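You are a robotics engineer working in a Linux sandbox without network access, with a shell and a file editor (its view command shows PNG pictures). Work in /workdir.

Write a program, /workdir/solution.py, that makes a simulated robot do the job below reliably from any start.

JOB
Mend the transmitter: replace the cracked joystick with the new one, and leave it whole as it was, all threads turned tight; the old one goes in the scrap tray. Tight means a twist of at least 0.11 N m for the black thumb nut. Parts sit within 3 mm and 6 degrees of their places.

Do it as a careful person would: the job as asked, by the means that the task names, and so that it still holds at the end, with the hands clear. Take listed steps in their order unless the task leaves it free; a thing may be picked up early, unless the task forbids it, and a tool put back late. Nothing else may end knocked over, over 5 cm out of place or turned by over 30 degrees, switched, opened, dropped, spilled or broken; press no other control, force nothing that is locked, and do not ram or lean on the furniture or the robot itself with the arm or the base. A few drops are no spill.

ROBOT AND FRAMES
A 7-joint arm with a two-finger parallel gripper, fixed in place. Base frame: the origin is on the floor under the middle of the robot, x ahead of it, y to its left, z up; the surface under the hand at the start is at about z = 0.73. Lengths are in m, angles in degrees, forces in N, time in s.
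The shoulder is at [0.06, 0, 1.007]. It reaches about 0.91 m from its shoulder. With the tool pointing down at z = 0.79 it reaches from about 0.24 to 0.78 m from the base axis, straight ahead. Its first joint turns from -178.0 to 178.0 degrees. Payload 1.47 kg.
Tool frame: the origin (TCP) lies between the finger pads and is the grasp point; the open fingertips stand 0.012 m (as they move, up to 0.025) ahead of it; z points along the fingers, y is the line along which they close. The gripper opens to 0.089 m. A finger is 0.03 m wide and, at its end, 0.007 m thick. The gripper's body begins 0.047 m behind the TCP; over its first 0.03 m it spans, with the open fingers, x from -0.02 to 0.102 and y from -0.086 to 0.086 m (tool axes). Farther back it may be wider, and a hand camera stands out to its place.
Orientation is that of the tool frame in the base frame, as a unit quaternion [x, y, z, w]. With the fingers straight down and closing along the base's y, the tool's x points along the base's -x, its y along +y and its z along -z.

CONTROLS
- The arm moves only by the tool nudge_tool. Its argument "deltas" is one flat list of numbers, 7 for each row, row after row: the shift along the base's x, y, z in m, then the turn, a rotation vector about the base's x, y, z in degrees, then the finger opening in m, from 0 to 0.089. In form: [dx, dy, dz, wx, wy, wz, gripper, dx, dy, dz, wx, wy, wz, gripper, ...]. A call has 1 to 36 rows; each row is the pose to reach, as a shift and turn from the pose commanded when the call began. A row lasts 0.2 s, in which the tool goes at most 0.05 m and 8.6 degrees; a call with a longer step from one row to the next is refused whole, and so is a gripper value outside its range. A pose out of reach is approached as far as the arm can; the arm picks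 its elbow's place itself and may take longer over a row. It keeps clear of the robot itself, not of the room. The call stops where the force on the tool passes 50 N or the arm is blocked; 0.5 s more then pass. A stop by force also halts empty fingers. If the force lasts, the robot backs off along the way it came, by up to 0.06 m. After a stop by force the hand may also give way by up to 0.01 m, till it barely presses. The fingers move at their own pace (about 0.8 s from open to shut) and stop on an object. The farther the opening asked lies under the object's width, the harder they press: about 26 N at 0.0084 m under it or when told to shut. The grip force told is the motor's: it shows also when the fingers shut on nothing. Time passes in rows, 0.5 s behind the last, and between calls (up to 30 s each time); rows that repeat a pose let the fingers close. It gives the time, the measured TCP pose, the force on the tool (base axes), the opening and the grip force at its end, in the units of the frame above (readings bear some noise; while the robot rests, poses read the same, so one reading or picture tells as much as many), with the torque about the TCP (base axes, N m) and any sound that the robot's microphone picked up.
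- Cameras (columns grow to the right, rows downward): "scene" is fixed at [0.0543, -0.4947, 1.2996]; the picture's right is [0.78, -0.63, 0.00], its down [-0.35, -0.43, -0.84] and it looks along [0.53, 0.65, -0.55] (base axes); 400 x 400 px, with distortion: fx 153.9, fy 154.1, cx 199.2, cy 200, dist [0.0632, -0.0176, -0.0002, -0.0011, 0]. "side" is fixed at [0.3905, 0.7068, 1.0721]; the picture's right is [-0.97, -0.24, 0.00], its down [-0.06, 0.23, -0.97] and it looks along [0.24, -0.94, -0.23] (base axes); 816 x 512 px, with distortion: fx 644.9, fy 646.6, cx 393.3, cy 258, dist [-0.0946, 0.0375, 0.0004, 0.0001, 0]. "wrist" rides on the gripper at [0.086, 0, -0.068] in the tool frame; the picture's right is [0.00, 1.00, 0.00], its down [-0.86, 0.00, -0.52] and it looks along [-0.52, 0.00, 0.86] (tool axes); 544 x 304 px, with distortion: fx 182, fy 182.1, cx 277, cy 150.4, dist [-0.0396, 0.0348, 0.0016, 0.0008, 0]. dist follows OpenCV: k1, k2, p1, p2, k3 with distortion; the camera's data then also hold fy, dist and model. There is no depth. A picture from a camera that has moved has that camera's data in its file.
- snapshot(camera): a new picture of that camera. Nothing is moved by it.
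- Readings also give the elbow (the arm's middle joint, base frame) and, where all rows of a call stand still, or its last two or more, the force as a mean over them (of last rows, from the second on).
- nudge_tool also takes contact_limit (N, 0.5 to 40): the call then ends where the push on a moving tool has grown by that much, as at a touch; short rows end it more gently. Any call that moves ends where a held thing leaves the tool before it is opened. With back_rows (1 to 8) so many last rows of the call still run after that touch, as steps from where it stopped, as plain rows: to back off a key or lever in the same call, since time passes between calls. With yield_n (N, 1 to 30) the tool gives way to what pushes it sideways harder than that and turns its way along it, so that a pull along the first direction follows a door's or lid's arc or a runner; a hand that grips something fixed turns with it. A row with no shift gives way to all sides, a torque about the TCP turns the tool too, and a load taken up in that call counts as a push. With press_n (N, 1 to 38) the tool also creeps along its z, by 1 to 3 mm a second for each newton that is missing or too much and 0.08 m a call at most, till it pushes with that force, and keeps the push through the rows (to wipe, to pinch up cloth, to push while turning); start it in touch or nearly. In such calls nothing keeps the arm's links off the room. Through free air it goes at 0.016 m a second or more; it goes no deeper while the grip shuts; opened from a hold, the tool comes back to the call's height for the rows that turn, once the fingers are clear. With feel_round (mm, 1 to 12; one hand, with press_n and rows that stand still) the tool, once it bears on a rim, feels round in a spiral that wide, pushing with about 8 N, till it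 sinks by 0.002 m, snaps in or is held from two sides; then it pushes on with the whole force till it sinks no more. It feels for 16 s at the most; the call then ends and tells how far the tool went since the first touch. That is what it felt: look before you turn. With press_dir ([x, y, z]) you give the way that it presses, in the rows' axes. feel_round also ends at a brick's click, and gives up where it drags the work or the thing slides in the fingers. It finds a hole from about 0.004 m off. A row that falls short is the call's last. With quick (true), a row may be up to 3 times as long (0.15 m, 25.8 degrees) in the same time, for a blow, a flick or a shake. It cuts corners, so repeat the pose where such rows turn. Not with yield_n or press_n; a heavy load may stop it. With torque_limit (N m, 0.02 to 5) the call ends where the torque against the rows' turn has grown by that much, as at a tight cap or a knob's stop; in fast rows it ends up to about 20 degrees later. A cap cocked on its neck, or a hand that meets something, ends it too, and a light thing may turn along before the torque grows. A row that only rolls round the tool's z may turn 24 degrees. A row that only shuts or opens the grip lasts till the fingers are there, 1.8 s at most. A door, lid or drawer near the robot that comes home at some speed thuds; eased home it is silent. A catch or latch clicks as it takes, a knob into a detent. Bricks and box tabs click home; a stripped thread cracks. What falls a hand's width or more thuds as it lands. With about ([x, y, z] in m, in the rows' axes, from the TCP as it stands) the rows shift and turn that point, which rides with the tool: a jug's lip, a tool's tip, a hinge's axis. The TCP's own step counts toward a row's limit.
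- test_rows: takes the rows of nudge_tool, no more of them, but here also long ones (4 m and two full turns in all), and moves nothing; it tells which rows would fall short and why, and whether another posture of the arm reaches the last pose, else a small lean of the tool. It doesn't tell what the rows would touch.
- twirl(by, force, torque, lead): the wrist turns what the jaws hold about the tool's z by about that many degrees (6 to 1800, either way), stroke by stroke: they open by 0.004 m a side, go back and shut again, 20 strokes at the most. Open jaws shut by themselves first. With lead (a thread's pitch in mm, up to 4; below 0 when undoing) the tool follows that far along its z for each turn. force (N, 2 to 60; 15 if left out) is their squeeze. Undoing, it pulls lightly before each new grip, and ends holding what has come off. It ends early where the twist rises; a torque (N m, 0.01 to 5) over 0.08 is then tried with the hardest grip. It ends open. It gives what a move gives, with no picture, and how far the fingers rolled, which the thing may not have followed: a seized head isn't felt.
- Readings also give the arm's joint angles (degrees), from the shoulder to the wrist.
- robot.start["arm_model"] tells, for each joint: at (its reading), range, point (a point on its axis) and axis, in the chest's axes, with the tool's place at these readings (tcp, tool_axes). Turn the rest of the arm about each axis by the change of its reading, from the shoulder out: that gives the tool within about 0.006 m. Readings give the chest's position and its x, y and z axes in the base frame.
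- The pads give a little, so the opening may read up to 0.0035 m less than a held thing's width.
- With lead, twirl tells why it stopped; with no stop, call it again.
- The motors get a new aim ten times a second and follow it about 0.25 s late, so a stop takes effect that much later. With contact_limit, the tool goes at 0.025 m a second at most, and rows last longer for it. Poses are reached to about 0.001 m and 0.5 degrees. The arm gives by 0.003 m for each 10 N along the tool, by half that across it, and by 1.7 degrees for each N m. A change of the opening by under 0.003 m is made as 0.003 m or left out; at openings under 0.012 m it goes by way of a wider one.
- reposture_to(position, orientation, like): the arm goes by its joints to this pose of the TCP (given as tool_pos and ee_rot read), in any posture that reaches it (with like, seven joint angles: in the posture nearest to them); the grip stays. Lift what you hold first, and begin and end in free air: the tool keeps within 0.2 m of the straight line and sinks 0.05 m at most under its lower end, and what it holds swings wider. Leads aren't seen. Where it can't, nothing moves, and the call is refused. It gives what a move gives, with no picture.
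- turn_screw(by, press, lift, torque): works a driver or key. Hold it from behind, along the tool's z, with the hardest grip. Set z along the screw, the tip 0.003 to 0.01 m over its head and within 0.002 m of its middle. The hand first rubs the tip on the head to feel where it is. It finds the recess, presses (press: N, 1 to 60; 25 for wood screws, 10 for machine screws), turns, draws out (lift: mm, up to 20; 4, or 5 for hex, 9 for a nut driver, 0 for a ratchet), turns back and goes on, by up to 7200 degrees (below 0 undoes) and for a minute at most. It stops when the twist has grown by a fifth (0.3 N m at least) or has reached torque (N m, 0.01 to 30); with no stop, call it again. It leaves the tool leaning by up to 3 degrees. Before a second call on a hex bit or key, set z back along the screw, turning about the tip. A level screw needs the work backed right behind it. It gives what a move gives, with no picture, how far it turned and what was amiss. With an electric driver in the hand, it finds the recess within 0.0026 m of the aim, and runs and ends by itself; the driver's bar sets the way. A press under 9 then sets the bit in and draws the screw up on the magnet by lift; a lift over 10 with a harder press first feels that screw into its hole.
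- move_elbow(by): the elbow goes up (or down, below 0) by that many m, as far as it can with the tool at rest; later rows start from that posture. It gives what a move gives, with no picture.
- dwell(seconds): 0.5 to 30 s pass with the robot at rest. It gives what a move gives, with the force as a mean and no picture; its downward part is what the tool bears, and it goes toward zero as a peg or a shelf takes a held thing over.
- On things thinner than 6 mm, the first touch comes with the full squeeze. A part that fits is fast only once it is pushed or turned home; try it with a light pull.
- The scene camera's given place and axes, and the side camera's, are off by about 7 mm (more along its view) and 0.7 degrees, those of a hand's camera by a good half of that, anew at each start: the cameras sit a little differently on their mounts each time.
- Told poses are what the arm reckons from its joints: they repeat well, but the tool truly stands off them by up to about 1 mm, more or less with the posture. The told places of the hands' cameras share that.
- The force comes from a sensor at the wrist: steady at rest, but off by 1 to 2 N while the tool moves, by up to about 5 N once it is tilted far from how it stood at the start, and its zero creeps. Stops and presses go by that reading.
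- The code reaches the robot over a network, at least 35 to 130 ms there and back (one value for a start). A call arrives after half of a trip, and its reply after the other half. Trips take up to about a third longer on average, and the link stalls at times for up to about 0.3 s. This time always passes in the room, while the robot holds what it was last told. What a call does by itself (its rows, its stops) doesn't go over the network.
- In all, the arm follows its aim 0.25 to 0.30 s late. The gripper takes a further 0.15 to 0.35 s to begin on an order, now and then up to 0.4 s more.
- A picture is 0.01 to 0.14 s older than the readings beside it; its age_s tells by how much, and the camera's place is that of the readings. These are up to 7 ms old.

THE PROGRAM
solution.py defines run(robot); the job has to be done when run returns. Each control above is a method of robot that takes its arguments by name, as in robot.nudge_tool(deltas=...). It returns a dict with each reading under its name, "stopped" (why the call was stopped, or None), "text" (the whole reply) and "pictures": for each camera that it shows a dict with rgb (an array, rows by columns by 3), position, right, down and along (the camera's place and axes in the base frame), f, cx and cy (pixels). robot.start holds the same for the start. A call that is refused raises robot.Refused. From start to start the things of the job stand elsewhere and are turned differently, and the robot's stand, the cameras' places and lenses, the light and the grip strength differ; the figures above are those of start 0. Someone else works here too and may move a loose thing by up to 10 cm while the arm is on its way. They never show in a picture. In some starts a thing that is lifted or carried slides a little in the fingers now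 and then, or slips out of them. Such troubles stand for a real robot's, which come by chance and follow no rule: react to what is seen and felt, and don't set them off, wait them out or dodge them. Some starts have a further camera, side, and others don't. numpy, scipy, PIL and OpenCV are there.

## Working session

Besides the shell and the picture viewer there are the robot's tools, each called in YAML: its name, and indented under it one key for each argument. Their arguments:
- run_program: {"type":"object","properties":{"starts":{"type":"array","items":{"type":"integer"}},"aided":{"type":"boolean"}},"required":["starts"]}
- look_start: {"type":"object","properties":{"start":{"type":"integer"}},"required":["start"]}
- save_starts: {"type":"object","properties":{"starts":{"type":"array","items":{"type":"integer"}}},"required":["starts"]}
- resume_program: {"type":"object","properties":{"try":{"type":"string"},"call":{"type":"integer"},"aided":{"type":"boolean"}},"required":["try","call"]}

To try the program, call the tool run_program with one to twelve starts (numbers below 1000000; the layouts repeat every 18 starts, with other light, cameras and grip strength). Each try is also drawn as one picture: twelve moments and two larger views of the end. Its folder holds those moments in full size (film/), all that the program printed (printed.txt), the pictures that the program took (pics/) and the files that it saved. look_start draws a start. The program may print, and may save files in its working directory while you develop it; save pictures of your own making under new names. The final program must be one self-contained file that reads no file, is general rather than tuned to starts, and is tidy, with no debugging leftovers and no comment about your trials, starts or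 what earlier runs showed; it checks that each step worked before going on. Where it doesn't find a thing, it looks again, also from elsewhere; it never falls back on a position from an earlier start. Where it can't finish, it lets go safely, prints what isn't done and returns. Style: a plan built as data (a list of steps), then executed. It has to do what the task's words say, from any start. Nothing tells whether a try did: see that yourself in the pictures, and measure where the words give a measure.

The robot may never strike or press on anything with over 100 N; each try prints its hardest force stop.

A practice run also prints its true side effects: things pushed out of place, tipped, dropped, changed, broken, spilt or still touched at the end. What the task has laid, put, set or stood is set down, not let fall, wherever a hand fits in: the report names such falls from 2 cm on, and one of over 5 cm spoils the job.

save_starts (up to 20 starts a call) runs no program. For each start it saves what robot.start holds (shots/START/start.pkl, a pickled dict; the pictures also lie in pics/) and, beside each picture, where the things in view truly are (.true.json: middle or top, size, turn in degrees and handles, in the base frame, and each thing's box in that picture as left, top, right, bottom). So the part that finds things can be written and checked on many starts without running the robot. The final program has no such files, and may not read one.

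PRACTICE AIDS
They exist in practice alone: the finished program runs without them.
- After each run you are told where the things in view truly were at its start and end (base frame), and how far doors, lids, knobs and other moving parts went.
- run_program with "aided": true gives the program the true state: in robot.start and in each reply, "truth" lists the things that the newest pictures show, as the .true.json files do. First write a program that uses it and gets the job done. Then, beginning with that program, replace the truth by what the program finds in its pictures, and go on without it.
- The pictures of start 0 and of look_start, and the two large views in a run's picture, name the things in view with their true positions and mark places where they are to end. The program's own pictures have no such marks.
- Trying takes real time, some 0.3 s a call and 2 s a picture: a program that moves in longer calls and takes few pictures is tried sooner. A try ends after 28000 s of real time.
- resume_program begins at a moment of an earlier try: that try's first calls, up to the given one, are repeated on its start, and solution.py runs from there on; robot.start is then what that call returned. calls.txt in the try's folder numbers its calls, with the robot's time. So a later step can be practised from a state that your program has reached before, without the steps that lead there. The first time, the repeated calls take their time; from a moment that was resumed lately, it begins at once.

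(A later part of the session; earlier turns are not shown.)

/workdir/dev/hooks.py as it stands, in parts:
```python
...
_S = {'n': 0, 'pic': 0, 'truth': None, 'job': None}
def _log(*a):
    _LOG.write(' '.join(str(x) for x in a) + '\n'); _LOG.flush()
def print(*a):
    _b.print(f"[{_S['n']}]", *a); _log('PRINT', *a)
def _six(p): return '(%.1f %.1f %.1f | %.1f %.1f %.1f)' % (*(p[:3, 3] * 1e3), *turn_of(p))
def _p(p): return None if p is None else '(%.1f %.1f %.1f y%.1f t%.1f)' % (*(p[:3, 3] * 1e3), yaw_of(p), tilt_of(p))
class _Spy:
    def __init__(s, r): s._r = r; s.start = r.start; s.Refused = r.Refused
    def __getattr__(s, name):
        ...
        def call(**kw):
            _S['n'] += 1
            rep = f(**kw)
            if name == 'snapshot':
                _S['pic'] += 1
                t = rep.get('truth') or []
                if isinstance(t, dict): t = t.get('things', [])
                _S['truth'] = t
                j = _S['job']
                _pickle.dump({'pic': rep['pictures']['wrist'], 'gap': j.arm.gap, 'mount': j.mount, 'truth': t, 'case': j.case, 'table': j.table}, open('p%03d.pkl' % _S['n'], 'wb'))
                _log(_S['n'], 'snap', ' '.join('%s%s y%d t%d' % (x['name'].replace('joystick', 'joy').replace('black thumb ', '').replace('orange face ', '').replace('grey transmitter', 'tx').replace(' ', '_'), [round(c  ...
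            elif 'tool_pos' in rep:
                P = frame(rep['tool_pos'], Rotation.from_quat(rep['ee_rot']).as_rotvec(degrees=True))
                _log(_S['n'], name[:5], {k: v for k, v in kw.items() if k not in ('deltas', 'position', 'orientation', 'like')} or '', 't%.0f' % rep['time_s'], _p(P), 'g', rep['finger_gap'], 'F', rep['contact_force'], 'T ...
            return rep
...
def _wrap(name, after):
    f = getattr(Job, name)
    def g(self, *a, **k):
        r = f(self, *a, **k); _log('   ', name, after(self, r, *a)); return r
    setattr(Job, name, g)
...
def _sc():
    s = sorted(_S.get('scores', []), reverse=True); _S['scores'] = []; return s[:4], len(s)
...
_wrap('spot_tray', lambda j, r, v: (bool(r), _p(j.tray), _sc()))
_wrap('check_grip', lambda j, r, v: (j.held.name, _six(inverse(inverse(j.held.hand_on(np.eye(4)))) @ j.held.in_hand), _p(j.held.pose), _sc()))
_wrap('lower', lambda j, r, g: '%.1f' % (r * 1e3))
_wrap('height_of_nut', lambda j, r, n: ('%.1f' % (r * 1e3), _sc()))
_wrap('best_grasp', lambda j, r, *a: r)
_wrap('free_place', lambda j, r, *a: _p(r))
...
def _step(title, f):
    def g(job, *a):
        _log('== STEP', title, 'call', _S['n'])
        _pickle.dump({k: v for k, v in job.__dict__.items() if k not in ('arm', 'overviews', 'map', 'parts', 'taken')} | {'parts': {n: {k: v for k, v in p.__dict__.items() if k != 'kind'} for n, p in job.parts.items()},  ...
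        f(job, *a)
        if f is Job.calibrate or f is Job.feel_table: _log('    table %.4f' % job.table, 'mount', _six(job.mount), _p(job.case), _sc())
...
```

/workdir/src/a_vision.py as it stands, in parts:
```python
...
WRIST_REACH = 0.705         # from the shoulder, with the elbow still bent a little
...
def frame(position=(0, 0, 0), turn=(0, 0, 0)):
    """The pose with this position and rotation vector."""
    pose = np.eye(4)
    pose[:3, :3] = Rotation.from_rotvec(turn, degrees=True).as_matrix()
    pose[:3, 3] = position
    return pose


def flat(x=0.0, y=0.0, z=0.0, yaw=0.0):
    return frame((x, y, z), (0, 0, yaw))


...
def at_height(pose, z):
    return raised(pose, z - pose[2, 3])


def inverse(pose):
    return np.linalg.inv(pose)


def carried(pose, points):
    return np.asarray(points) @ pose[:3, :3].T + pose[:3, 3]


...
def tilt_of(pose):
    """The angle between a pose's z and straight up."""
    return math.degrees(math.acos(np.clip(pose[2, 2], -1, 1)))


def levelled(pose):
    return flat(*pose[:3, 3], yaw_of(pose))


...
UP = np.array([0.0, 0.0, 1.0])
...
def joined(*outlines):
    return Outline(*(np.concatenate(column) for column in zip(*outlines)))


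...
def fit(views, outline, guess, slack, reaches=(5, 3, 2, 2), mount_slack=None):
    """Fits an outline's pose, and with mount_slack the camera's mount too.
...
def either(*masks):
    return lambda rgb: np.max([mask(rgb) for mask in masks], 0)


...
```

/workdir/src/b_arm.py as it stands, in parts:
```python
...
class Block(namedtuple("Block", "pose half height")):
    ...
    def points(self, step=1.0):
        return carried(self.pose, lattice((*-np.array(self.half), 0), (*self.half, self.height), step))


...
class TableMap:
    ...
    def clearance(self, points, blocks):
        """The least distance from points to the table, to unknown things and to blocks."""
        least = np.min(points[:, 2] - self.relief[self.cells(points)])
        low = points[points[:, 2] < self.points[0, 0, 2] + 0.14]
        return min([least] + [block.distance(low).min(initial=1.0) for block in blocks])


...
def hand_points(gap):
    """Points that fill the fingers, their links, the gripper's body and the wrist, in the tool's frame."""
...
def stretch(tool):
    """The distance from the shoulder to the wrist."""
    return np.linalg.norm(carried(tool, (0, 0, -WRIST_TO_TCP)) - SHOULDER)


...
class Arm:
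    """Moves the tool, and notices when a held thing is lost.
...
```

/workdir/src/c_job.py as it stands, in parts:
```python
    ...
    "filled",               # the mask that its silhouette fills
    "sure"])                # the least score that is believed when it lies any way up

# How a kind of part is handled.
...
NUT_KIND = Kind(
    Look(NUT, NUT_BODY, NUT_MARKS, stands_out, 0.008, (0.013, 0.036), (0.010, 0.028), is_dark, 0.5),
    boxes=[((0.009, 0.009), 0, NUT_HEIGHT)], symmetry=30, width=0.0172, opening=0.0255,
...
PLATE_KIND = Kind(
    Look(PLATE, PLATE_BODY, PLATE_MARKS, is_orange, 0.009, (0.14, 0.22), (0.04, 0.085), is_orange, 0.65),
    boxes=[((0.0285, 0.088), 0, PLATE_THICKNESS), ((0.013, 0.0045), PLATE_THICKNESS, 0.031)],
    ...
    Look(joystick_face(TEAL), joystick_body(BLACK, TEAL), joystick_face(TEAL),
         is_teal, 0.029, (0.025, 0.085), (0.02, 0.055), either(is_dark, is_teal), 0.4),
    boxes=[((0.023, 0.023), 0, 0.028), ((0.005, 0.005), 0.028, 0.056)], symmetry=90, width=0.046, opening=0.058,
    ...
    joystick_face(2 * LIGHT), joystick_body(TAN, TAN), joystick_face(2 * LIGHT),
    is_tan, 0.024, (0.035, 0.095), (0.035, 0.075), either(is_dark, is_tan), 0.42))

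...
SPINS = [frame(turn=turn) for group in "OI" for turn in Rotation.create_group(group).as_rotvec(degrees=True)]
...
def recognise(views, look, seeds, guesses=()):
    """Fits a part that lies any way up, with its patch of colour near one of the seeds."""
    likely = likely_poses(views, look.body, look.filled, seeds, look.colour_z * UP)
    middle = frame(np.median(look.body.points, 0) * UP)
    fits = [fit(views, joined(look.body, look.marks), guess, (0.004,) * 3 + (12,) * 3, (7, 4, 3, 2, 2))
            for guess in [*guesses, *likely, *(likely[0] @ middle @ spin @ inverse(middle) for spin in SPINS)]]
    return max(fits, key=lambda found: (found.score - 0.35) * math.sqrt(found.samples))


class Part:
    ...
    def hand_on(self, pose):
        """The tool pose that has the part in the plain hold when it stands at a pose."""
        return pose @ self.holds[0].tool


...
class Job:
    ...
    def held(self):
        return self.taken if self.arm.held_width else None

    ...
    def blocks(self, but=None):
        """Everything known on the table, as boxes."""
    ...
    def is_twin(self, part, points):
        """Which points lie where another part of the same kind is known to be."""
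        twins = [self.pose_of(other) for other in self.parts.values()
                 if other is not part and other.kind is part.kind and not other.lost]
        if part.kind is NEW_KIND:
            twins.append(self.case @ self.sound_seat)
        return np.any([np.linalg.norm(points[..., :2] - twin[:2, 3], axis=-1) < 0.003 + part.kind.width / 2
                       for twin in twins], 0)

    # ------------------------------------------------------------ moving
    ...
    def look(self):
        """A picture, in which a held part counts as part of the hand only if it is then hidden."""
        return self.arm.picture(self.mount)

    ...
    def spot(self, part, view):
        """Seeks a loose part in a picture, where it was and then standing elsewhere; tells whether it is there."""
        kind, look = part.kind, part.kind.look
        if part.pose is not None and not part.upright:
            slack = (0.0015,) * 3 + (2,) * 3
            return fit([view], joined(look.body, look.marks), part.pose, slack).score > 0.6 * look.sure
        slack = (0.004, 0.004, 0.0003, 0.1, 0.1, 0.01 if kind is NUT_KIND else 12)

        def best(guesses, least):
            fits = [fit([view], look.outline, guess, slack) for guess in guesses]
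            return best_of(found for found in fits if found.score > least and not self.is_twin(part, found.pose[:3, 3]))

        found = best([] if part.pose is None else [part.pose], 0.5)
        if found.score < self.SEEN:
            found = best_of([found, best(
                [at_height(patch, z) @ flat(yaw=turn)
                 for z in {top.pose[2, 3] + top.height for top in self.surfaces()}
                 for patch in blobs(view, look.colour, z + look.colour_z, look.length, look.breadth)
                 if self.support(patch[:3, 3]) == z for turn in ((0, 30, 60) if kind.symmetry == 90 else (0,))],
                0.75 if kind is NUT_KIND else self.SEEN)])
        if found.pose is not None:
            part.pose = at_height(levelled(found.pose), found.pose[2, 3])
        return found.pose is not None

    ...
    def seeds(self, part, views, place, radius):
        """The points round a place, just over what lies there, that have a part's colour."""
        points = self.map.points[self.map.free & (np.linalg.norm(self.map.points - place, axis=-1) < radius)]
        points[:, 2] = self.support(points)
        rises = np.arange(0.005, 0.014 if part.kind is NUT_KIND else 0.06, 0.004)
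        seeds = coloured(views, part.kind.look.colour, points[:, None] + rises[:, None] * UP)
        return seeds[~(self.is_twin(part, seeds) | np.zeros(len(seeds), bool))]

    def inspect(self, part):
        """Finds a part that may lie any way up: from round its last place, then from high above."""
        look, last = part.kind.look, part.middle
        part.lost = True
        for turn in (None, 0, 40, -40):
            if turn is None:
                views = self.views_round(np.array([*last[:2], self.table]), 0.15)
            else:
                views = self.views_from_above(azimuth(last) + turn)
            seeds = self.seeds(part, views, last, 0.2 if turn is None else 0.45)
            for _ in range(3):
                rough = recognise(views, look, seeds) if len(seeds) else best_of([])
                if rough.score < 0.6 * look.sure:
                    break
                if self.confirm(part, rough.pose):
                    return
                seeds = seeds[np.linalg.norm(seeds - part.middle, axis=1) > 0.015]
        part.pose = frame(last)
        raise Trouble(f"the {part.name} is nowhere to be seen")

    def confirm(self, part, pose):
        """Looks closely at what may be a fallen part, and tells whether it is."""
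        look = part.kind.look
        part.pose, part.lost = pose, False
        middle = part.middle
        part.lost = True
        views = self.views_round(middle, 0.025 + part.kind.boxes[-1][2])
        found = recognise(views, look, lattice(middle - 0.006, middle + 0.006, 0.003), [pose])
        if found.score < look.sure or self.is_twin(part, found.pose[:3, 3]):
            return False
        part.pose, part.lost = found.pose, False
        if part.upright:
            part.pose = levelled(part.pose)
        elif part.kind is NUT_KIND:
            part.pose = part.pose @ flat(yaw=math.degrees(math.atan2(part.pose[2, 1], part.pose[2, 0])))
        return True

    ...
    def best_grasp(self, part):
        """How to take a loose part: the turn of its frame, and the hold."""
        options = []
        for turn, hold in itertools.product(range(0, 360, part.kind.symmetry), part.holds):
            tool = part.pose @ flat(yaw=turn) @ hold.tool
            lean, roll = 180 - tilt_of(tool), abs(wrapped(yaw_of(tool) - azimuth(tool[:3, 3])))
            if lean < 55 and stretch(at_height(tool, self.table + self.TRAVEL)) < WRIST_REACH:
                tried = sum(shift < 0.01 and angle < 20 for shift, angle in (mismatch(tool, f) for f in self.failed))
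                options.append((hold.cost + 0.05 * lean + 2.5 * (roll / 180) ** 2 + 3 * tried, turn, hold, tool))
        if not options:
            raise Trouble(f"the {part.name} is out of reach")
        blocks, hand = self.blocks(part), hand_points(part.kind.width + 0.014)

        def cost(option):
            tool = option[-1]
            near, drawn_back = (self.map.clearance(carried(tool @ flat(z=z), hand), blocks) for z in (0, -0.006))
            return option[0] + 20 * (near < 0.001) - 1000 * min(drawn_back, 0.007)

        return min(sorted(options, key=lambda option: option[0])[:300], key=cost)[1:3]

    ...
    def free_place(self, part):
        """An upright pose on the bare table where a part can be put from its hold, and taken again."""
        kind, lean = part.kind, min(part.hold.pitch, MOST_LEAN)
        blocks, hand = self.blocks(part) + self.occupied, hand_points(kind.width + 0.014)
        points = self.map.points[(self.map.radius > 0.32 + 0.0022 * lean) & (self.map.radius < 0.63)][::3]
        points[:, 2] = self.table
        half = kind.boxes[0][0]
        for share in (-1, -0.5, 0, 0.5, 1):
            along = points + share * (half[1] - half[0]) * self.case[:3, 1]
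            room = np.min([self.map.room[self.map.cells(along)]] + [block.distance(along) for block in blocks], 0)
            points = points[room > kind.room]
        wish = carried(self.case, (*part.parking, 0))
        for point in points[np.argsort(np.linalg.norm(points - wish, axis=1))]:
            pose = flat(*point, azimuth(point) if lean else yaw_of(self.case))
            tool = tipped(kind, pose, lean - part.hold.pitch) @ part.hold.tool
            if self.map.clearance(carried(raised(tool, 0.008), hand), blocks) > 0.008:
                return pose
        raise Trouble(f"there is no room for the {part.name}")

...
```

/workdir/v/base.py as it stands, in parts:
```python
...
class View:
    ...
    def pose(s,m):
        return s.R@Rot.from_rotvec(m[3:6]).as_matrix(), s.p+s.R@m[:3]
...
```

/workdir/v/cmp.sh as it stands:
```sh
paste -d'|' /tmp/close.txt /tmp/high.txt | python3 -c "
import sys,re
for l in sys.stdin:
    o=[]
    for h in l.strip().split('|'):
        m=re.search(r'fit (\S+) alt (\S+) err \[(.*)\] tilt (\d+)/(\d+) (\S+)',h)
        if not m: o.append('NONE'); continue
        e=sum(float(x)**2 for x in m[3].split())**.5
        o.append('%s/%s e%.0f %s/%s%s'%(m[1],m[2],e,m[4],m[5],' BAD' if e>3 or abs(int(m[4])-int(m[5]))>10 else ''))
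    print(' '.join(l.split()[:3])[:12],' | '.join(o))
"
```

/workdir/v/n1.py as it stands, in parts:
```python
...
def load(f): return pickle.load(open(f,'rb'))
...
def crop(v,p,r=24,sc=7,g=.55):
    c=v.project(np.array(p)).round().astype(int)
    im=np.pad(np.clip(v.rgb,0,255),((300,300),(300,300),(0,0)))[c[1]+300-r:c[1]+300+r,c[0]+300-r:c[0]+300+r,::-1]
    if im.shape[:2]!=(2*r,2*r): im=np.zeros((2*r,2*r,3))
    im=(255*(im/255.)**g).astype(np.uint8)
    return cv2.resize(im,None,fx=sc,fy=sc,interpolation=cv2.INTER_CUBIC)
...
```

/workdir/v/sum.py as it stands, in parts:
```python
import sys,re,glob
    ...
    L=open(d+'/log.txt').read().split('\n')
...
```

```bash
cd /workdir && python - <<'EOF'
import re
p='src/c_job.py'; s=open(p).read()
def rep(a,b,n=1):
    global s
    assert s.count(a)>=1,(a,s.count(a))
    s=s.replace(a,b) if n==0 else s.replace(a,b,n)
rep('''    "sure"])                # the least score that is believed when it lies any way up
''','''    "sure",                 # the least score that is believed when it lies any way up
    "most_tilt"])           # how far it can tip over in a fall
''')
rep('is_dark, 0.5),','is_dark, 0.5, 180),')
rep('is_orange, 0.65),','is_orange, 0.65, 90),')
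rep('either(is_dark, is_teal), 0.4),','either(is_dark, is_teal), 0.4, 180),')
rep('either(is_dark, is_tan), 0.42))','either(is_dark, is_tan), 0.42, 180))')
rep('''    fits = [fit(views, joined(look.body, look.marks), guess, (0.004,) * 3 + (12,) * 3, (7, 4, 3, 2, 2))
            for guess in [*guesses, *likely, *(likely[0] @ middle @ spin @ inverse(middle) for spin in SPINS)]]
''','''    guesses = [*guesses, *likely, *(likely[0] @ middle @ spin @ inverse(middle) for spin in SPINS)]
    fits = [fit(views, joined(look.body, look.marks), guess, (0.004,) * 3 + (12,) * 3, (7, 4, 3, 2, 2))
            for guess in guesses if tilt_of(guess) <= look.most_tilt]
''')
rep('''        """A picture, in which a held part counts as part of the hand only if it is then hidden."""
''','')
rep('part.pose = at_height(levelled(found.pose), found.pose[2, 3])','part.pose = levelled(found.pose)')
rep('return seeds[~(self.is_twin(part, seeds) | np.zeros(len(seeds), bool))]','return seeds[~self.is_twin(part, seeds)]')
rep('''        return np.any([np.linalg.norm(points[..., :2] - twin[:2, 3], axis=-1) < 0.003 + part.kind.width / 2
                       for twin in twins], 0)
''','''        places = np.reshape([twin[:2, 3] for twin in twins], (-1, 2))
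        return np.any(np.linalg.norm(points[..., None, :2] - places, axis=-1) < 0.003 + part.kind.width / 2, -1)
''')
rep('''                if self.confirm(part, rough.pose):
                    return
                seeds = seeds[np.linalg.norm(seeds - part.middle, axis=1) > 0.015]
        part.pose = frame(last)
        raise''','''                if self.confirm(part, rough.pose):
                    return
                seeds = seeds[np.linalg.norm(seeds - carried(rough.pose, look.colour_z * UP), axis=1) > 0.015]
        raise''')
rep('''        part.pose, part.lost = pose, False
        middle = part.middle
        part.lost = True
''','''        middle = carried(pose, look.colour_z * UP)
''')
rep('stretch(at_height(tool, self.table + self.TRAVEL)) < WRIST_REACH:','stretch(at_height(tool, self.table + self.TRAVEL)) < WRIST_REACH + 0.012:')
rep('0.32 + 0.0022 * lean','0.32 + 0.0027 * lean')
open(p,'w').write(s)

p='dev/hooks.py'; s=open(p).read()
rep("tilt_of(p))\nclass","min(tilt_of(p), 180 - tilt_of(p)) if hand else tilt_of(p))\nclass")
rep("def _p(p):","def _p(p, hand=False):")
rep("rep['time_s'], _p(P)","rep['time_s'], _p(P, True)")
rep("(j.held.name, _six(inverse(inverse(j.held.hand_on(np.eye(4)))) @ j.held.in_hand), _p(j.held.pose), _sc())","(j.held.name, bool(r), _six(j.held.holds[0].tool @ j.held.in_hand), _p(j.held.pose), _sc())")
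rep("_wrap('best_grasp', lambda j, r, *a: r)","""_wrap('best_grasp', lambda j, r, part: (part.name, r[0], 'pitch', r[1].pitch, 'cost %.1f' % r[1].cost, _p(part.pose @ flat(yaw=r[0]) @ r[1].tool, True), 'clr %.1f' % (1e3 * j.map.clearance(carried(part.pose @ flat(yaw=r[0]) @ r[1].tool, hand_points(part.kind.width + .014)), j.blocks(part)))))
_wrap('confirm', lambda j, r, part, pose: (part.name, r, _p(part.pose)))
_wrap('seeds', lambda j, r, *a: len(r))
_wrap('carrying_height', lambda j, r, *a: '%.0f' % ((r - j.table) * 1e3))
_rec0 = recognise
def recognise(*a):
    t0 = _time.process_time(); r = _rec0(*a); _sc(); _log('    recognise %.2f' % r.score, r.samples, _p(r.pose), '%.0fs' % (_time.process_time() - t0)); return r""")
rep("if k != 'kind'}","if k not in ('kind', 'holds', 'hold')}")
rep(", 'bare': None if job.map is None else np.packbits(job.map.bare)}","}")
open('dev/hooks.py','w').write(s)
EOF
cat > dev/x2.py <<'EOF'

# ======== experiment: let held parts fall, to try the recovery ========
_rng = np.random.default_rng(int(_time.time() * 1e3) % 2 ** 31)
_S['drops'] = 0
_follow0 = Arm._follow
def _follow(self, poses, **options):
    job = _S['job']
    if job.held and len(poses) > 2 and _S['drops'] < 4 and _S.get('last', -99) < _S['n'] - 60 and _rng.random() < 0.12 and options.get('contact_limit') != 3.0:
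        k = int(_rng.integers(1, len(poses) + 1))
        r = _follow0(self, poses[:k], **options)
        if r['stopped']: return r
        w, name, self.held_width = self.held_width, job.held.name, None
        _S['drops'] += 1; _S['last'] = _S['n']
        print('DEV DROP', name, _p(self.pose, True))
        self.opening = w + 0.012; _follow0(self, [self.aim] * 3)
        self.opening, self.held_width = 0.0, w
        _follow0(self, [self.aim] * 2)
        return _follow0(self, poses[k:] or poses[-1:], **options)
    return _follow0(self, poses, **options)
Arm._follow = _follow
EOF
cat > build.sh <<'EOF'
#!/bin/sh
cd /workdir
cat src/a_vision.py src/b_arm.py src/c_job.py > src/prog.py
case "$1" in
final) cp src/prog.py solution.py;;
drop) cat src/prog.py dev/hooks.py dev/x2.py > solution.py;;
*) cat src/prog.py dev/hooks.py > solution.py;;
esac
python -m pyflakes src/prog.py 2>/dev/null; python -c "import ast;ast.parse(open('solution.py').read())"
EOF
./build.sh; cd v && (python d5.py close > /tmp/close.txt 2>&1 & python d5.py high > /tmp/high.txt 2>&1; wait); sh cmp.sh; cut -d' ' -f1,2 /tmp/close.txt | paste - <(grep -o 'G p.*\|out of.*' /tmp/close.txt) | head -40
```

```text
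0 old joyst 0.60/0 e1 1/0 | NONE
1 new joyst 0.69/0 e1 0/0 | 0.78/0 e1 0/0
2 left nut 0.77/0 e1 179/180 | 0.87/0 e1 176/180
3 right nut 0.73/0 e1 95/90 | 0.79/0 e1 90/90
4 old joyst 0.64/0 e1 1/0 | 0.68/0 e1 0/0
5 old joyst 0.66/0 e1 33/33 | 0.66/0 e1 33/33
6 new joyst 0.11/0 e18 140/120 BAD | 0.44/0 e3 119/120
7 plate x 0.82/0 e1 0/0 | 0.87/0 e1 0/0
8 left nut 0.80/0 e1 90/90 | 0.44/0 e199 69/90 BAD
9 right nut 0.83/0 e1 2/0 | 0.90/0 e1 9/0
10 new joyst 0.64/0 e1 90/90 | 0.68/0 e1 89/90
11 plate x 0.71/0 e0 41/42 | 0.67/0 e0 41/42
12 left nut 0.97/0 e1 1/0 | 0.98/0 e1 2/0
13 right nut 0.67/0 e1 88/90 | 0.78/0 e1 18/90 BAD
14 new joyst 0.75/0 e1 0/0 | 0.79/0 e1 0/0
15 left nut 0.64/0 e1 88/90 | 0.73/0 e1 91/90
16 plate x 0.62/0 e0 46/48 | 0.60/0 e1 46/48
17 left nut 0.83/0 e1 1/0 | 0.88/0 e1 3/0
18 right nut 0.90/0 e1 1/0 | 0.82/0 e1 3/0
19 new joyst 0.55/0 e1 89/90 | 0.57/0 e1 89/90
20 old joyst 0.61/0 e1 1/0 | 0.61/0 e0 0/0
21 new joyst 0.48/0 e1 89/90 | 0.47/0 e1 88/90
22 left nut 0.97/0 e1 1/0 | 0.40/0 e76 136/0 BAD
23 plate x 0.78/0 e0 30/31 | 0.75/0 e0 30/31
24 left nut 0.89/0 e0 0/0 | 0.47/0 e242 85/0 BAD
25 left nut 0.81/0 e1 89/90 | 0.89/0 e1 91/90
26 right nut 0.70/0 e1 47/47 | 0.89/0 e1 44/47
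27 new joyst 0.73/0 e1 0/0 | 0.87/0 e1 1/0
28 plate x 0.71/0 e1 47/48 | 0.72/0 e1 48/48
29 left nut 0.56/0 e1 2/0 | 0.92/0 e284 4/0 BAD
30 left nut 0.84/0 e1 7/0 | 0.49/0 e40 83/0 BAD
31 right nut 0.76/0 e1 179/179 | 0.74/0 e1 176/179
32 new joyst 0.73/0 e1 1/1 | 0.79/0 e1 1/1
0 old	G p0 x0 d2 lean0 roll-42 clr19.7 0s r0.43 0s
1 new	G p0 x0 d2 lean0 roll-87 clr19.1 0s r0.43 0s
2 left	G p180 x-12 d4 lean1 roll20 clr2.7 0s r0.51 0s
3 right	G p90 x-12 d4 lean5 roll136 clr2.3 0s r0.51 0s
4 old	G p0 x0 d2 lean0 roll86 clr19.1 0s r0.48 0s
5 old	G p20 x-0 d2 lean22 roll-94 clr3.4 0s r0.57 0s
6 new	G p130 x0 d2 lean22 roll-47 clr4.8 0s r0.58 0s
7 plate	G p0 x0 d7 lean0 roll-16 clr4.8 0s r0.36 0s
8 left	G p90 x-12 d4 lean0 roll13 clr4.4 0s r0.51 0s
9 right	G p0 x0 d4 lean0 roll-97 clr2.6 0s r0.37 0s
10 new	G p70 x-0 d10 lean20 roll118 clr10.1 0s r0.60 0s
11 plate	G p40 x-11 d7 lean1 roll7 clr16.8 0s r0.44 0s
12 left	G p0 x0 d4 lean0 roll-13 clr2.4 0s r0.41 0s
13 right	G p80 x-12 d4 lean8 roll-113 clr1.3 0s r0.51 0s
14 new	G p0 x0 d2 lean0 roll-45 clr7.4 0s r0.40 0s
15 left	G p70 x-12 d4 lean18 roll-85 clr0.0 0s r0.51 0s
16 plate	G p50 x-11 d7 lean4 roll1 clr17.6 0s r0.46 0s
17 left	G p0 x0 d4 lean0 roll59 clr2.9 0s r0.42 0s
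18 right	G p0 x0 d4 lean0 roll71 clr2.8 0s r0.42 0s
19 new	G p70 x-0 d10 lean19 roll-113 clr8.0 0s r0.51 0s
20 old	G p0 x0 d2 lean0 roll90 clr19.1 0s r0.51 0s
21 new	G p130 x-0 d10 lean47 roll60 clr0.0 0s r0.52 0s
22 left	G p0 x0 d4 lean0 roll9 clr2.7 0s r0.48 0s
23 plate	G p30 x-11 d7 lean1 roll5 clr12.4 0s r0.41 0s
24 left	G p0 x0 d4 lean0 roll11 clr2.6 0s r0.41 0s
25 left	G p90 x-12 d4 lean1 roll-180 clr4.6 0s r0.51 0s
26 right	G p60 x-12 d4 lean13 roll39 clr4.0 0s r0.49 0s
27 new	G p0 x0 d2 lean0 roll39 clr19.6 0s r0.40 0s
28 plate	G p0 x0 d7 lean47 roll11 clr8.3 0s r0.36 0s
29 left	G p0 x-12 d4 lean0 roll-109 clr2.9 0s r0.41 0s
30 left	G p0 x0 d4 lean0 roll20 clr2.7 0s r0.48 0s
31 right	G p180 x-12 d4 lean1 roll17 clr2.6 0s r0.51 0s
32 new	G p0 x0 d2 lean0 roll20 clr17.3 0s r0.47 0s
```

```bash
cd /workdir && ./build.sh && grep -c most_tilt solution.py && tail -3 solution.py
```

```text
2
    except Exception:
        _log(_tb.format_exc()); _b.print(_tb.format_exc()[-900:])
    _log('cpu', _time.process_time() - t0)
```

run_program:
  starts: [0,15]
  aided: true

```text
start 0: the program ran to its end; ended at 1015 s after 278 calls; force stops 0; side effects: none; picture: runs/021_start0/film.png
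truly, at the start (base frame, m): new joystick middle [0.68, 0.195, 0.758], turned 114.0 degrees; joystick middle [0.622, -0.048, 0.782], turned -90.0 degrees; orange face plate middle [0.622, -0.01, 0.785], turned -90.0 degrees; black thumb nut middle [0.622, 0.065, 0.789], turned -90.0 degrees; black thumb nut middle [0.622, -0.085, 0.789], turned -90.0 degrees; cracked joystick middle [0.622, 0.028, 0.782], turned -90.0 degrees; scrap tray inside top [0.585, -0.265, 0.733], turned -95.0 degrees; scrap tray middle [0.585, -0.265, 0.742], turned -95.0 degrees; grey transmitter middle [0.616, -0.01, 0.765], turned -90.0 degrees
truly, at the end (base frame, m): new joystick middle [0.623, 0.028, 0.782], turned -90.0 degrees; joystick middle [0.621, -0.047, 0.782], turned -91.0 degrees; orange face plate middle [0.622, -0.01, 0.785], turned -91.0 degrees; black thumb nut middle [0.623, 0.065, 0.789], turned 105.0 degrees; black thumb nut middle [0.621, -0.085, 0.789], turned 90.0 degrees; cracked joystick middle [0.582, -0.265, 0.761], turned 175.0 degrees; scrap tray inside top [0.585, -0.265, 0.733], turned -95.0 degrees; grey transmitter middle [0.616, -0.01, 0.765], turned -91.0 degrees; transmitter leaflet middle [0.851, -0.013, 0.863], turned -90.0 degrees; scrap tray middle [0.585, -0.265, 0.742], turned -95.0 degrees
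[242] the left nut holds against 0.24 N m
[277] the right nut holds against 0.22 N m
[278] done: the transmitter is mended

start 15: the program ran to its end; ended at 1035 s after 283 calls; force stops 0; side effects: none; picture: runs/021_start15/film.png
truly, at the start (base frame, m): new joystick middle [0.428, 0.149, 0.758], turned -52.0 degrees; joystick middle [0.622, -0.048, 0.782], turned -90.0 degrees; orange face plate middle [0.622, -0.01, 0.785], turned -90.0 degrees; black thumb nut middle [0.622, 0.065, 0.789], turned -90.0 degrees; black thumb nut middle [0.622, -0.085, 0.789], turned -90.0 degrees; cracked joystick middle [0.622, 0.028, 0.782], turned -90.0 degrees; scrap tray inside top [0.617, -0.26, 0.733], turned -111.0 degrees; grey transmitter middle [0.616, -0.01, 0.765], turned -90.0 degrees; scrap tray middle [0.617, -0.26, 0.742], turned -111.0 degrees
truly, at the end (base frame, m): new joystick middle [0.622, 0.028, 0.782], turned 90.0 degrees; joystick middle [0.621, -0.048, 0.782], turned -91.0 degrees; orange face plate middle [0.622, -0.01, 0.785], turned -91.0 degrees; black thumb nut middle [0.623, 0.065, 0.789], turned 105.0 degrees; black thumb nut middle [0.621, -0.085, 0.789], turned 28.0 degrees; cracked joystick middle [0.614, -0.259, 0.761], turned 159.0 degrees; scrap tray inside top [0.617, -0.26, 0.733], turned -111.0 degrees; grey transmitter middle [0.616, -0.01, 0.765], turned -91.0 degrees; transmitter leaflet middle [0.883, 0.08, 0.863], turned -101.0 degrees; scrap tray middle [0.617, -0.26, 0.742], turned -111.0 degrees
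[247] the left nut holds against 0.21 N m
[282] the right nut holds against 0.21 N m
[283] done: the transmitter is mended
```

View /workdir/runs/021_start15/film.png

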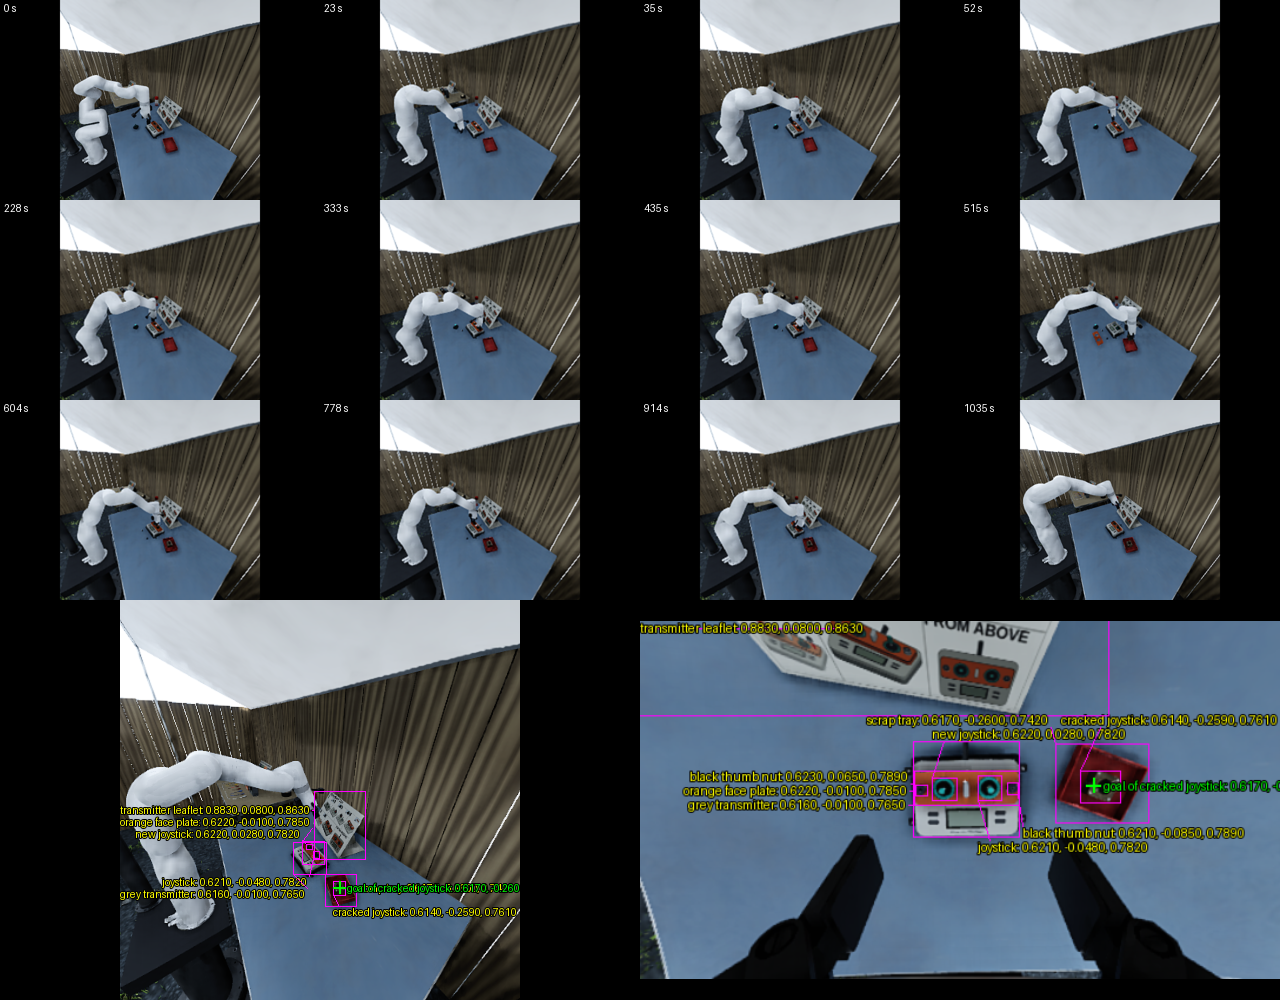

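```bash
cd /workdir && python v/sum.py 021; ls runs/021_start15/pics | tail -3; grep -l leaflet -r shots/*/ 2>/dev/null | head -5; grep -h -i "leaflet" -r v/*.py dev/*.py | head; tail -1 runs/021_start15/log.txt
```

```text
## 021_start0 ['table 0.7304 mount (-0.1 2.9 -4.9 | -0.2 -0.5 0.1) (621.8 -10.0 77']
  lower ['1.1', '1.4', '1.1', '-0.6', '-0.5', '-0.1', '-1.1', '-0.6'] h ['-0.3', '-0.8']
  twirl ['-900', '-900', '-390off o', '-900', '-900', '-390off o', '900', '900', '351T ', '900', '900', '351T ']
  max|j3| 37 min j6 22 min j4 74 max j4 159 sounds []
## 021_start15 ['table 0.7300 mount (1.6 4.1 3.8 | 0.2 -0.4 0.4) (621.2 -10.5 770.0']
  lower ['1.7', '2.2', '1.0', '-0.4', '0.2', '-0.0', '-0.2', '-0.5'] h ['-1.3', '-1.4']
  twirl ['-900', '-900', '-390off o', '-900', '-900', '-390off o', '900', '900', '352T ', '900', '900', '455T ']
  max|j3| 62 min j6 22 min j4 87 max j4 158 sounds []
242_wrist.png
277_wrist.json
277_wrist.png
shots/12/pics/000_wrist.true.json
shots/12/pics/000_side.true.json
shots/12/pics/000_scene.true.json
cpu 5.116236658
```

```bash
cd /workdir && ls *.png pics | head; python - <<'EOF'
import json,glob
best=[]
for f in glob.glob('shots/*/pics/*.true.json')+glob.glob('start0/pics/*.true.json'):
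    d=json.load(open(f)); T=d if isinstance(d,list) else d.get('things',d)
    for t in T:
        if 'leaflet' in t['name']:
            b=t.get('box'); best.append(((b[2]-b[0])*(b[3]-b[1]),f,b))
for x in sorted(best,reverse=True)[:5]: print(x)
EOF
```

```text
a.png
b.png
c.png

pics:
(56640, 'shots/12/pics/000_side.true.json', [224, 116, 464, 352])
(28341, 'shots/12/pics/000_wrist.true.json', [160, 197, 361, 338])
(4104, 'shots/12/pics/000_scene.true.json', [174, 123, 231, 195])
```

```bash
cd /workdir && python - <<'EOF'
from PIL import Image
im=Image.open('shots/12/pics/000_side.png').crop((214,106,474,362)).resize((1040,1024),Image.LANCZOS); im.save('a.png')
EOF
```

```text
(no output)
```

View /workdir/a.png

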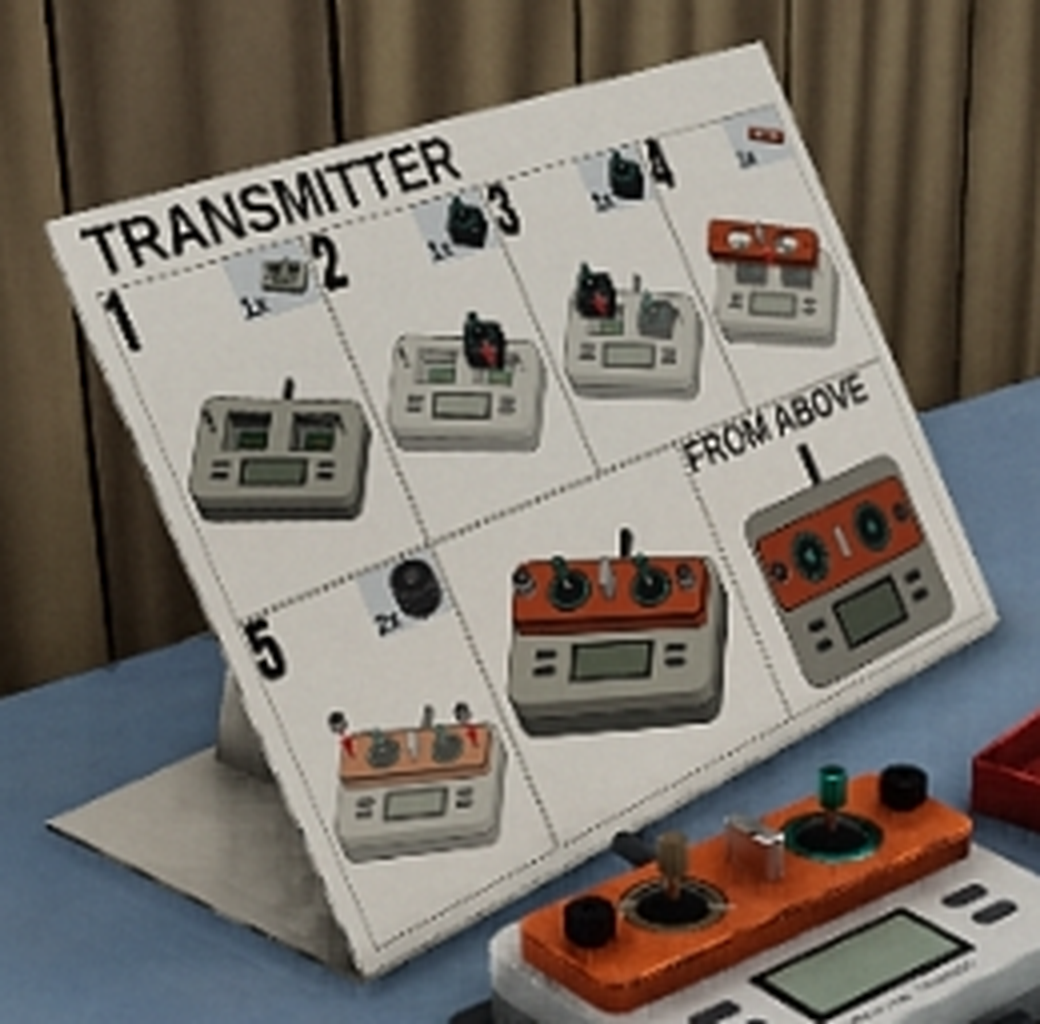

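```bash
cd /workdir && ./build.sh drop
```

```text
(no output)
```

run_program:
  starts: [1,2,3,8,16,17]
  aided: true

```text
start 1: the program ran to its end; ended at 1521 s after 508 calls; force stops 0; side effects: none; picture: runs/022_start1/film.png
truly, at the start (base frame, m): new joystick middle [0.596, -0.192, 0.758], turned 15.0 degrees; joystick middle [0.441, -0.509, 0.782], turned -135.0 degrees; orange face plate middle [0.468, -0.482, 0.785], turned -135.0 degrees; black thumb nut middle [0.521, -0.429, 0.789], turned -135.0 degrees; black thumb nut middle [0.415, -0.535, 0.789], turned -135.0 degrees; cracked joystick middle [0.495, -0.455, 0.782], turned -135.0 degrees; scrap tray inside top [0.293, -0.672, 0.733], turned -122.0 degrees
truly, at the end (base frame, m): new joystick middle [0.495, -0.456, 0.782], turned 44.0 degrees; joystick middle [0.441, -0.508, 0.782], turned -136.0 degrees; orange face plate middle [0.468, -0.482, 0.785], turned -136.0 degrees; black thumb nut middle [0.521, -0.43, 0.789], turned -75.0 degrees; black thumb nut middle [0.414, -0.535, 0.789], turned -100.0 degrees; cracked joystick middle [0.276, -0.662, 0.761], turned -31.0 degrees; scrap tray inside top [0.293, -0.672, 0.733], turned -122.0 degrees; grey transmitter middle [0.464, -0.478, 0.765], turned -136.0 degrees; transmitter leaflet middle [0.708, -0.596, 0.863], turned -143.0 degrees; scrap tray middle [0.293, -0.672, 0.742], turned -122.0 degrees
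[42] DEV DROP left nut (521.4 -428.7 828.9 y132.4 t0.3)
[44] trouble: the part slipped out of the fingers
[104] trouble: the part slipped out of the fingers
[152] DEV DROP old joystick (495.8 -454.4 815.7 y44.9 t0.1)
[154] trouble: the part slipped out of the fingers
[252] DEV DROP left nut (410.3 -336.0 831.9 y-45.1 t0.1)
[254] trouble: the part slipped out of the fingers
[351] DEV DROP left nut (489.0 -289.1 770.6 y-33.9 t0.2)
[353] trouble: the part slipped out of the fingers
[472] the left nut holds against 0.25 N m
[507] the right nut holds against 0.24 N m
[508] done: the transmitter is mended

start 2: the program ran to its end; ended at 1087 s after 328 calls; force stops 0; side effects: none; picture: runs/022_start2/film.png
truly, at the start (base frame, m): new joystick middle [0.765, -0.304, 0.758], turned -97.0 degrees; joystick middle [0.583, -0.439, 0.782], turned -135.0 degrees; orange face plate middle [0.609, -0.412, 0.785], turned -135.0 degrees; black thumb nut middle [0.662, -0.359, 0.789], turned -135.0 degrees; black thumb nut middle [0.556, -0.465, 0.789], turned -135.0 degrees; cracked joystick middle [0.636, -0.385, 0.782], turned -135.0 degrees; scrap tray inside top [0.353, -0.549, 0.733], turned -145.0 degrees; grey transmitter middle [0.605, -0.407, 0.765], turned -135.0 degrees; scrap tray middle [0.353, -0.549, 0.742], turned -145.0 degrees
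truly, at the end (base frame, m): new joystick middle [0.636, -0.385, 0.782], turned -45.0 degrees; joystick middle [0.582, -0.438, 0.782], turned -136.0 degrees; orange face plate middle [0.609, -0.412, 0.785], turned -136.0 degrees; black thumb nut middle [0.663, -0.359, 0.789], turned 40.0 degrees; black thumb nut middle [0.556, -0.464, 0.789], turned 57.0 degrees; cracked joystick middle [0.352, -0.546, 0.761], turned 125.0 degrees; scrap tray inside top [0.353, -0.549, 0.733], turned -145.0 degrees; grey transmitter middle [0.605, -0.408, 0.765], turned -136.0 degrees; scrap tray middle [0.353, -0.549, 0.742], turned -145.0 degrees; transmitter leaflet middle [0.764, -0.565, 0.863], turned -137.0 degrees
[98] DEV DROP old joystick (636.1 -385.0 807.1 y44.6 t0.3)
[100] trouble: the part slipped out of the fingers
[292] the left nut holds against 0.21 N m
[327] the right nut holds against 0.21 N m
[328] done: the transmitter is mended

start 3: the program ran to its end; ended at 1476 s after 468 calls; force stops 0; side effects: none; picture: runs/022_start3/film.png
truly, at the start (base frame, m): new joystick middle [0.711, -0.179, 0.758], turned -110.0 degrees; joystick middle [0.547, -0.403, 0.782], turned -135.0 degrees; orange face plate middle [0.574, -0.376, 0.785], turned -135.0 degrees; black thumb nut middle [0.627, -0.323, 0.789], turned -135.0 degrees; black thumb nut middle [0.521, -0.429, 0.789], turned -135.0 degrees; cracked joystick middle [0.601, -0.349, 0.782], turned -135.0 degrees; scrap tray inside top [0.353, -0.447, 0.733], turned -159.0 degrees; grey transmitter middle [0.57, -0.372, 0.765], turned -135.0 degrees; scrap tray middle [0.353, -0.447, 0.742], turned -159.0 degrees
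truly, at the end (base frame, m): new joystick middle [0.601, -0.35, 0.782], turned -45.0 degrees; joystick middle [0.548, -0.403, 0.782], turned -135.0 degrees; orange face plate middle [0.575, -0.377, 0.785], turned -135.0 degrees; black thumb nut middle [0.628, -0.324, 0.789], turned 48.0 degrees; black thumb nut middle [0.521, -0.43, 0.789], turned 109.0 degrees; cracked joystick middle [0.353, -0.444, 0.761], turned 111.0 degrees; scrap tray inside top [0.353, -0.447, 0.733], turned -159.0 degrees; grey transmitter middle [0.57, -0.372, 0.765], turned -135.0 degrees; scrap tray middle [0.353, -0.447, 0.742], turned -159.0 degrees; transmitter leaflet middle [0.816, -0.517, 0.863], turned -138.0 degrees
[47] DEV DROP left nut (509.6 -229.5 774.1 y-44.9 t0.1)
[49] trouble: the part slipped out of the fingers
[125] DEV DROP old joystick (354.4 -445.9 852.8 y-68.1 t0.2)
[127] trouble: the part slipped out of the fingers
[343] DEV DROP right nut (523.3 -429.6 831.3 y-18.1 t0.3)
[345] trouble: the part slipped out of the fingers
[432] the left nut holds against 0.15 N m
[467] the right nut holds against 0.14 N m
[468] done: the transmitter is mended

start 8: the program ran to its end; ended at 1143 s after 383 calls; force stops 0; side effects: trainer cracked is still touched; picture: runs/022_start8/film.png
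truly, at the start (base frame, m): new joystick middle [0.678, -0.358, 0.758], turned -99.0 degrees; joystick middle [0.512, -0.509, 0.782], turned -135.0 degrees; orange face plate middle [0.539, -0.482, 0.785], turned -135.0 degrees; black thumb nut middle [0.592, -0.429, 0.789], turned -135.0 degrees; black thumb nut middle [0.486, -0.535, 0.789], turned -135.0 degrees; cracked joystick middle [0.566, -0.455, 0.782], turned -135.0 degrees; scrap tray inside top [0.354, -0.612, 0.733], turned -115.0 degrees; grey transmitter middle [0.535, -0.478, 0.765], turned -135.0 degrees
truly, at the end (base frame, m): new joystick middle [0.678, -0.358, 0.758], turned -99.0 degrees; joystick middle [0.512, -0.509, 0.782], turned -135.0 degrees; orange face plate middle [0.375, -0.319, 0.745], turned -135.0 degrees; black thumb nut middle [0.481, -0.334, 0.736], turned 75.0 degrees; black thumb nut middle [0.388, -0.413, 0.736], turned 67.0 degrees; cracked joystick middle [0.243, -0.497, 0.824], turned 108.0 degrees; scrap tray inside top [0.353, -0.615, 0.733], turned -116.0 degrees; scrap tray middle [0.353, -0.615, 0.742], turned -116.0 degrees; grey transmitter middle [0.534, -0.478, 0.765], turned -135.0 degrees
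[45] DEV DROP left nut (480.5 -334.5 832.4 y-37.1 t0.2)
[47] trouble: the part slipped out of the fingers
[124] DEV DROP old joystick (461.7 -522.6 861.7 y13.6 t0.6)
[126] trouble: the part slipped out of the fingers
[328] DEV DROP old joystick (299.0 -462.3 847.5 y-66.4 t65.7)
[330] trouble: the part slipped out of the fingers
[373] trouble: row 1 steps farther than a row can; nothing moved
[379] trouble: the old joystick came to rest on something
[381] trouble: the arm stopped: it fell short
[383] trouble: the arm stopped: it fell short
line 1498, in run
    if attempt(robot, action, job, *arguments):
       ~~~~~~~^^^^^^^^^^^^^^^^^^^^^^^^^^^^^^^^
  File "solution.py", line 1487, in attempt
    action(*arguments)
    ~~~~~~^^^^^^^^^^^^
  File "solution.py", line 1568, in g
    _pickle.dump({k: v for k, v in job.__dict__.items() if k not in ('arm', 'overviews', 'map', 'parts', 'taken')} | {'parts': {n: {k: v for k, v in p.__dict__.items() if k not in ('kind', 'holds', 'hold')} for n, p in job.parts.items()}}, open('state%03d.pkl' % _S['n'], 'wb'))
    ~~~~~~~~~~~~^^^^^^^^^^^^^^^^^^^^^^^^^^^^^^^^^^^^^^^^^^^^^^^^^^^^^^^^^^^^^^^^^^^^^^^^^^^^^^^^^^^^^^^^^^^^^^^^^^^^^^^^^^^^^^^^^^^^^^^^^^^^^^^^^^^^^^^^^^^^^^^^^^^^^^^^^^^^^^^^^^^^^^^^^^^^^^^^^^^^^^^^^^^^^^^^^^^^^^^^^^^^^^^^^^^^^^^^^^^^^^^^^^^^^^^^^^^^^^^^^^^^^^^^^^^^^^^^^^^^^^
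_pickle.PicklingError: Can't pickle <class '<run_path>.Block'>: import of module '<run_path>' failed

start 16: the program ran to its end; ended at 1368 s after 455 calls; force stops 0; side effects: none; picture: runs/022_start16/film.png
truly, at the start (base frame, m): new joystick middle [0.676, 0.096, 0.758], turned 84.0 degrees; joystick middle [0.622, -0.098, 0.782], turned -90.0 degrees; orange face plate middle [0.622, -0.06, 0.785], turned -90.0 degrees; black thumb nut middle [0.622, 0.015, 0.789], turned -90.0 degrees; black thumb nut middle [0.622, -0.135, 0.789], turned -90.0 degrees; cracked joystick middle [0.622, -0.022, 0.782], turned -90.0 degrees; scrap tray inside top [0.682, -0.314, 0.733], turned -89.0 degrees
truly, at the end (base frame, m): new joystick middle [0.623, -0.022, 0.782], turned 179.0 degrees; joystick middle [0.621, -0.098, 0.782], turned -90.0 degrees; orange face plate middle [0.622, -0.06, 0.785], turned -91.0 degrees; black thumb nut middle [0.623, 0.015, 0.789], turned 100.0 degrees; black thumb nut middle [0.621, -0.135, 0.789], turned 101.0 degrees; cracked joystick middle [0.661, -0.315, 0.761], turned 1.0 degrees; scrap tray inside top [0.682, -0.314, 0.733], turned -89.0 degrees; grey transmitter middle [0.616, -0.06, 0.765], turned -91.0 degrees; transmitter leaflet middle [0.877, -0.138, 0.863], turned -92.0 degrees; scrap tray middle [0.682, -0.314, 0.742], turned -89.0 degrees
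[100] DEV DROP old joystick (621.6 -22.3 805.2 y89.8 t0.2)
[102] trouble: the part slipped out of the fingers
[161] trouble: the part slipped out of the fingers
[199] trouble: the part slipped out of the fingers
[240] trouble: the new joystick slid in the fingers
[329] DEV DROP right nut (469.1 -119.1 768.8 y-29.9 t0.2)
[331] trouble: the part slipped out of the fingers
[419] the left nut holds against 0.22 N m
[454] the right nut holds against 0.20 N m
[455] done: the transmitter is mended

start 17: the program ran to its end; ended at 1135 s after 344 calls; force stops 0; side effects: none; picture: runs/022_start17/film.png
truly, at the start (base frame, m): new joystick middle [0.639, -0.453, 0.758], turned -118.0 degrees; joystick middle [0.441, -0.509, 0.782], turned -135.0 degrees; orange face plate middle [0.468, -0.482, 0.785], turned -135.0 degrees; black thumb nut middle [0.521, -0.429, 0.789], turned -135.0 degrees; black thumb nut middle [0.415, -0.535, 0.789], turned -135.0 degrees; cracked joystick middle [0.495, -0.455, 0.782], turned -135.0 degrees; scrap tray inside top [0.343, -0.662, 0.733], turned -162.0 degrees
truly, at the end (base frame, m): new joystick middle [0.495, -0.456, 0.782], turned -46.0 degrees; joystick middle [0.441, -0.508, 0.782], turned -136.0 degrees; orange face plate middle [0.467, -0.483, 0.785], turned -135.0 degrees; black thumb nut middle [0.521, -0.43, 0.789], turned 52.0 degrees; black thumb nut middle [0.414, -0.535, 0.789], turned 39.0 degrees; cracked joystick middle [0.338, -0.642, 0.761], turned 108.0 degrees; scrap tray inside top [0.343, -0.662, 0.733], turned -162.0 degrees; grey transmitter middle [0.464, -0.478, 0.765], turned -136.0 degrees; scrap tray middle [0.343, -0.662, 0.742], turned -162.0 degrees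; transmitter leaflet middle [0.687, -0.631, 0.863], turned -140.0 degrees
[47] DEV DROP left nut (410.2 -334.6 820.3 y-45.1 t0.3)
[49] trouble: the part slipped out of the fingers
[181] DEV DROP plate (305.4 -315.4 780.9 y-45.3 t0.0)
[188] trouble: the plate slid in the fingers
[308] the left nut holds against 0.23 N m
[343] the right nut holds against 0.24 N m
[344] done: the transmitter is mended
```

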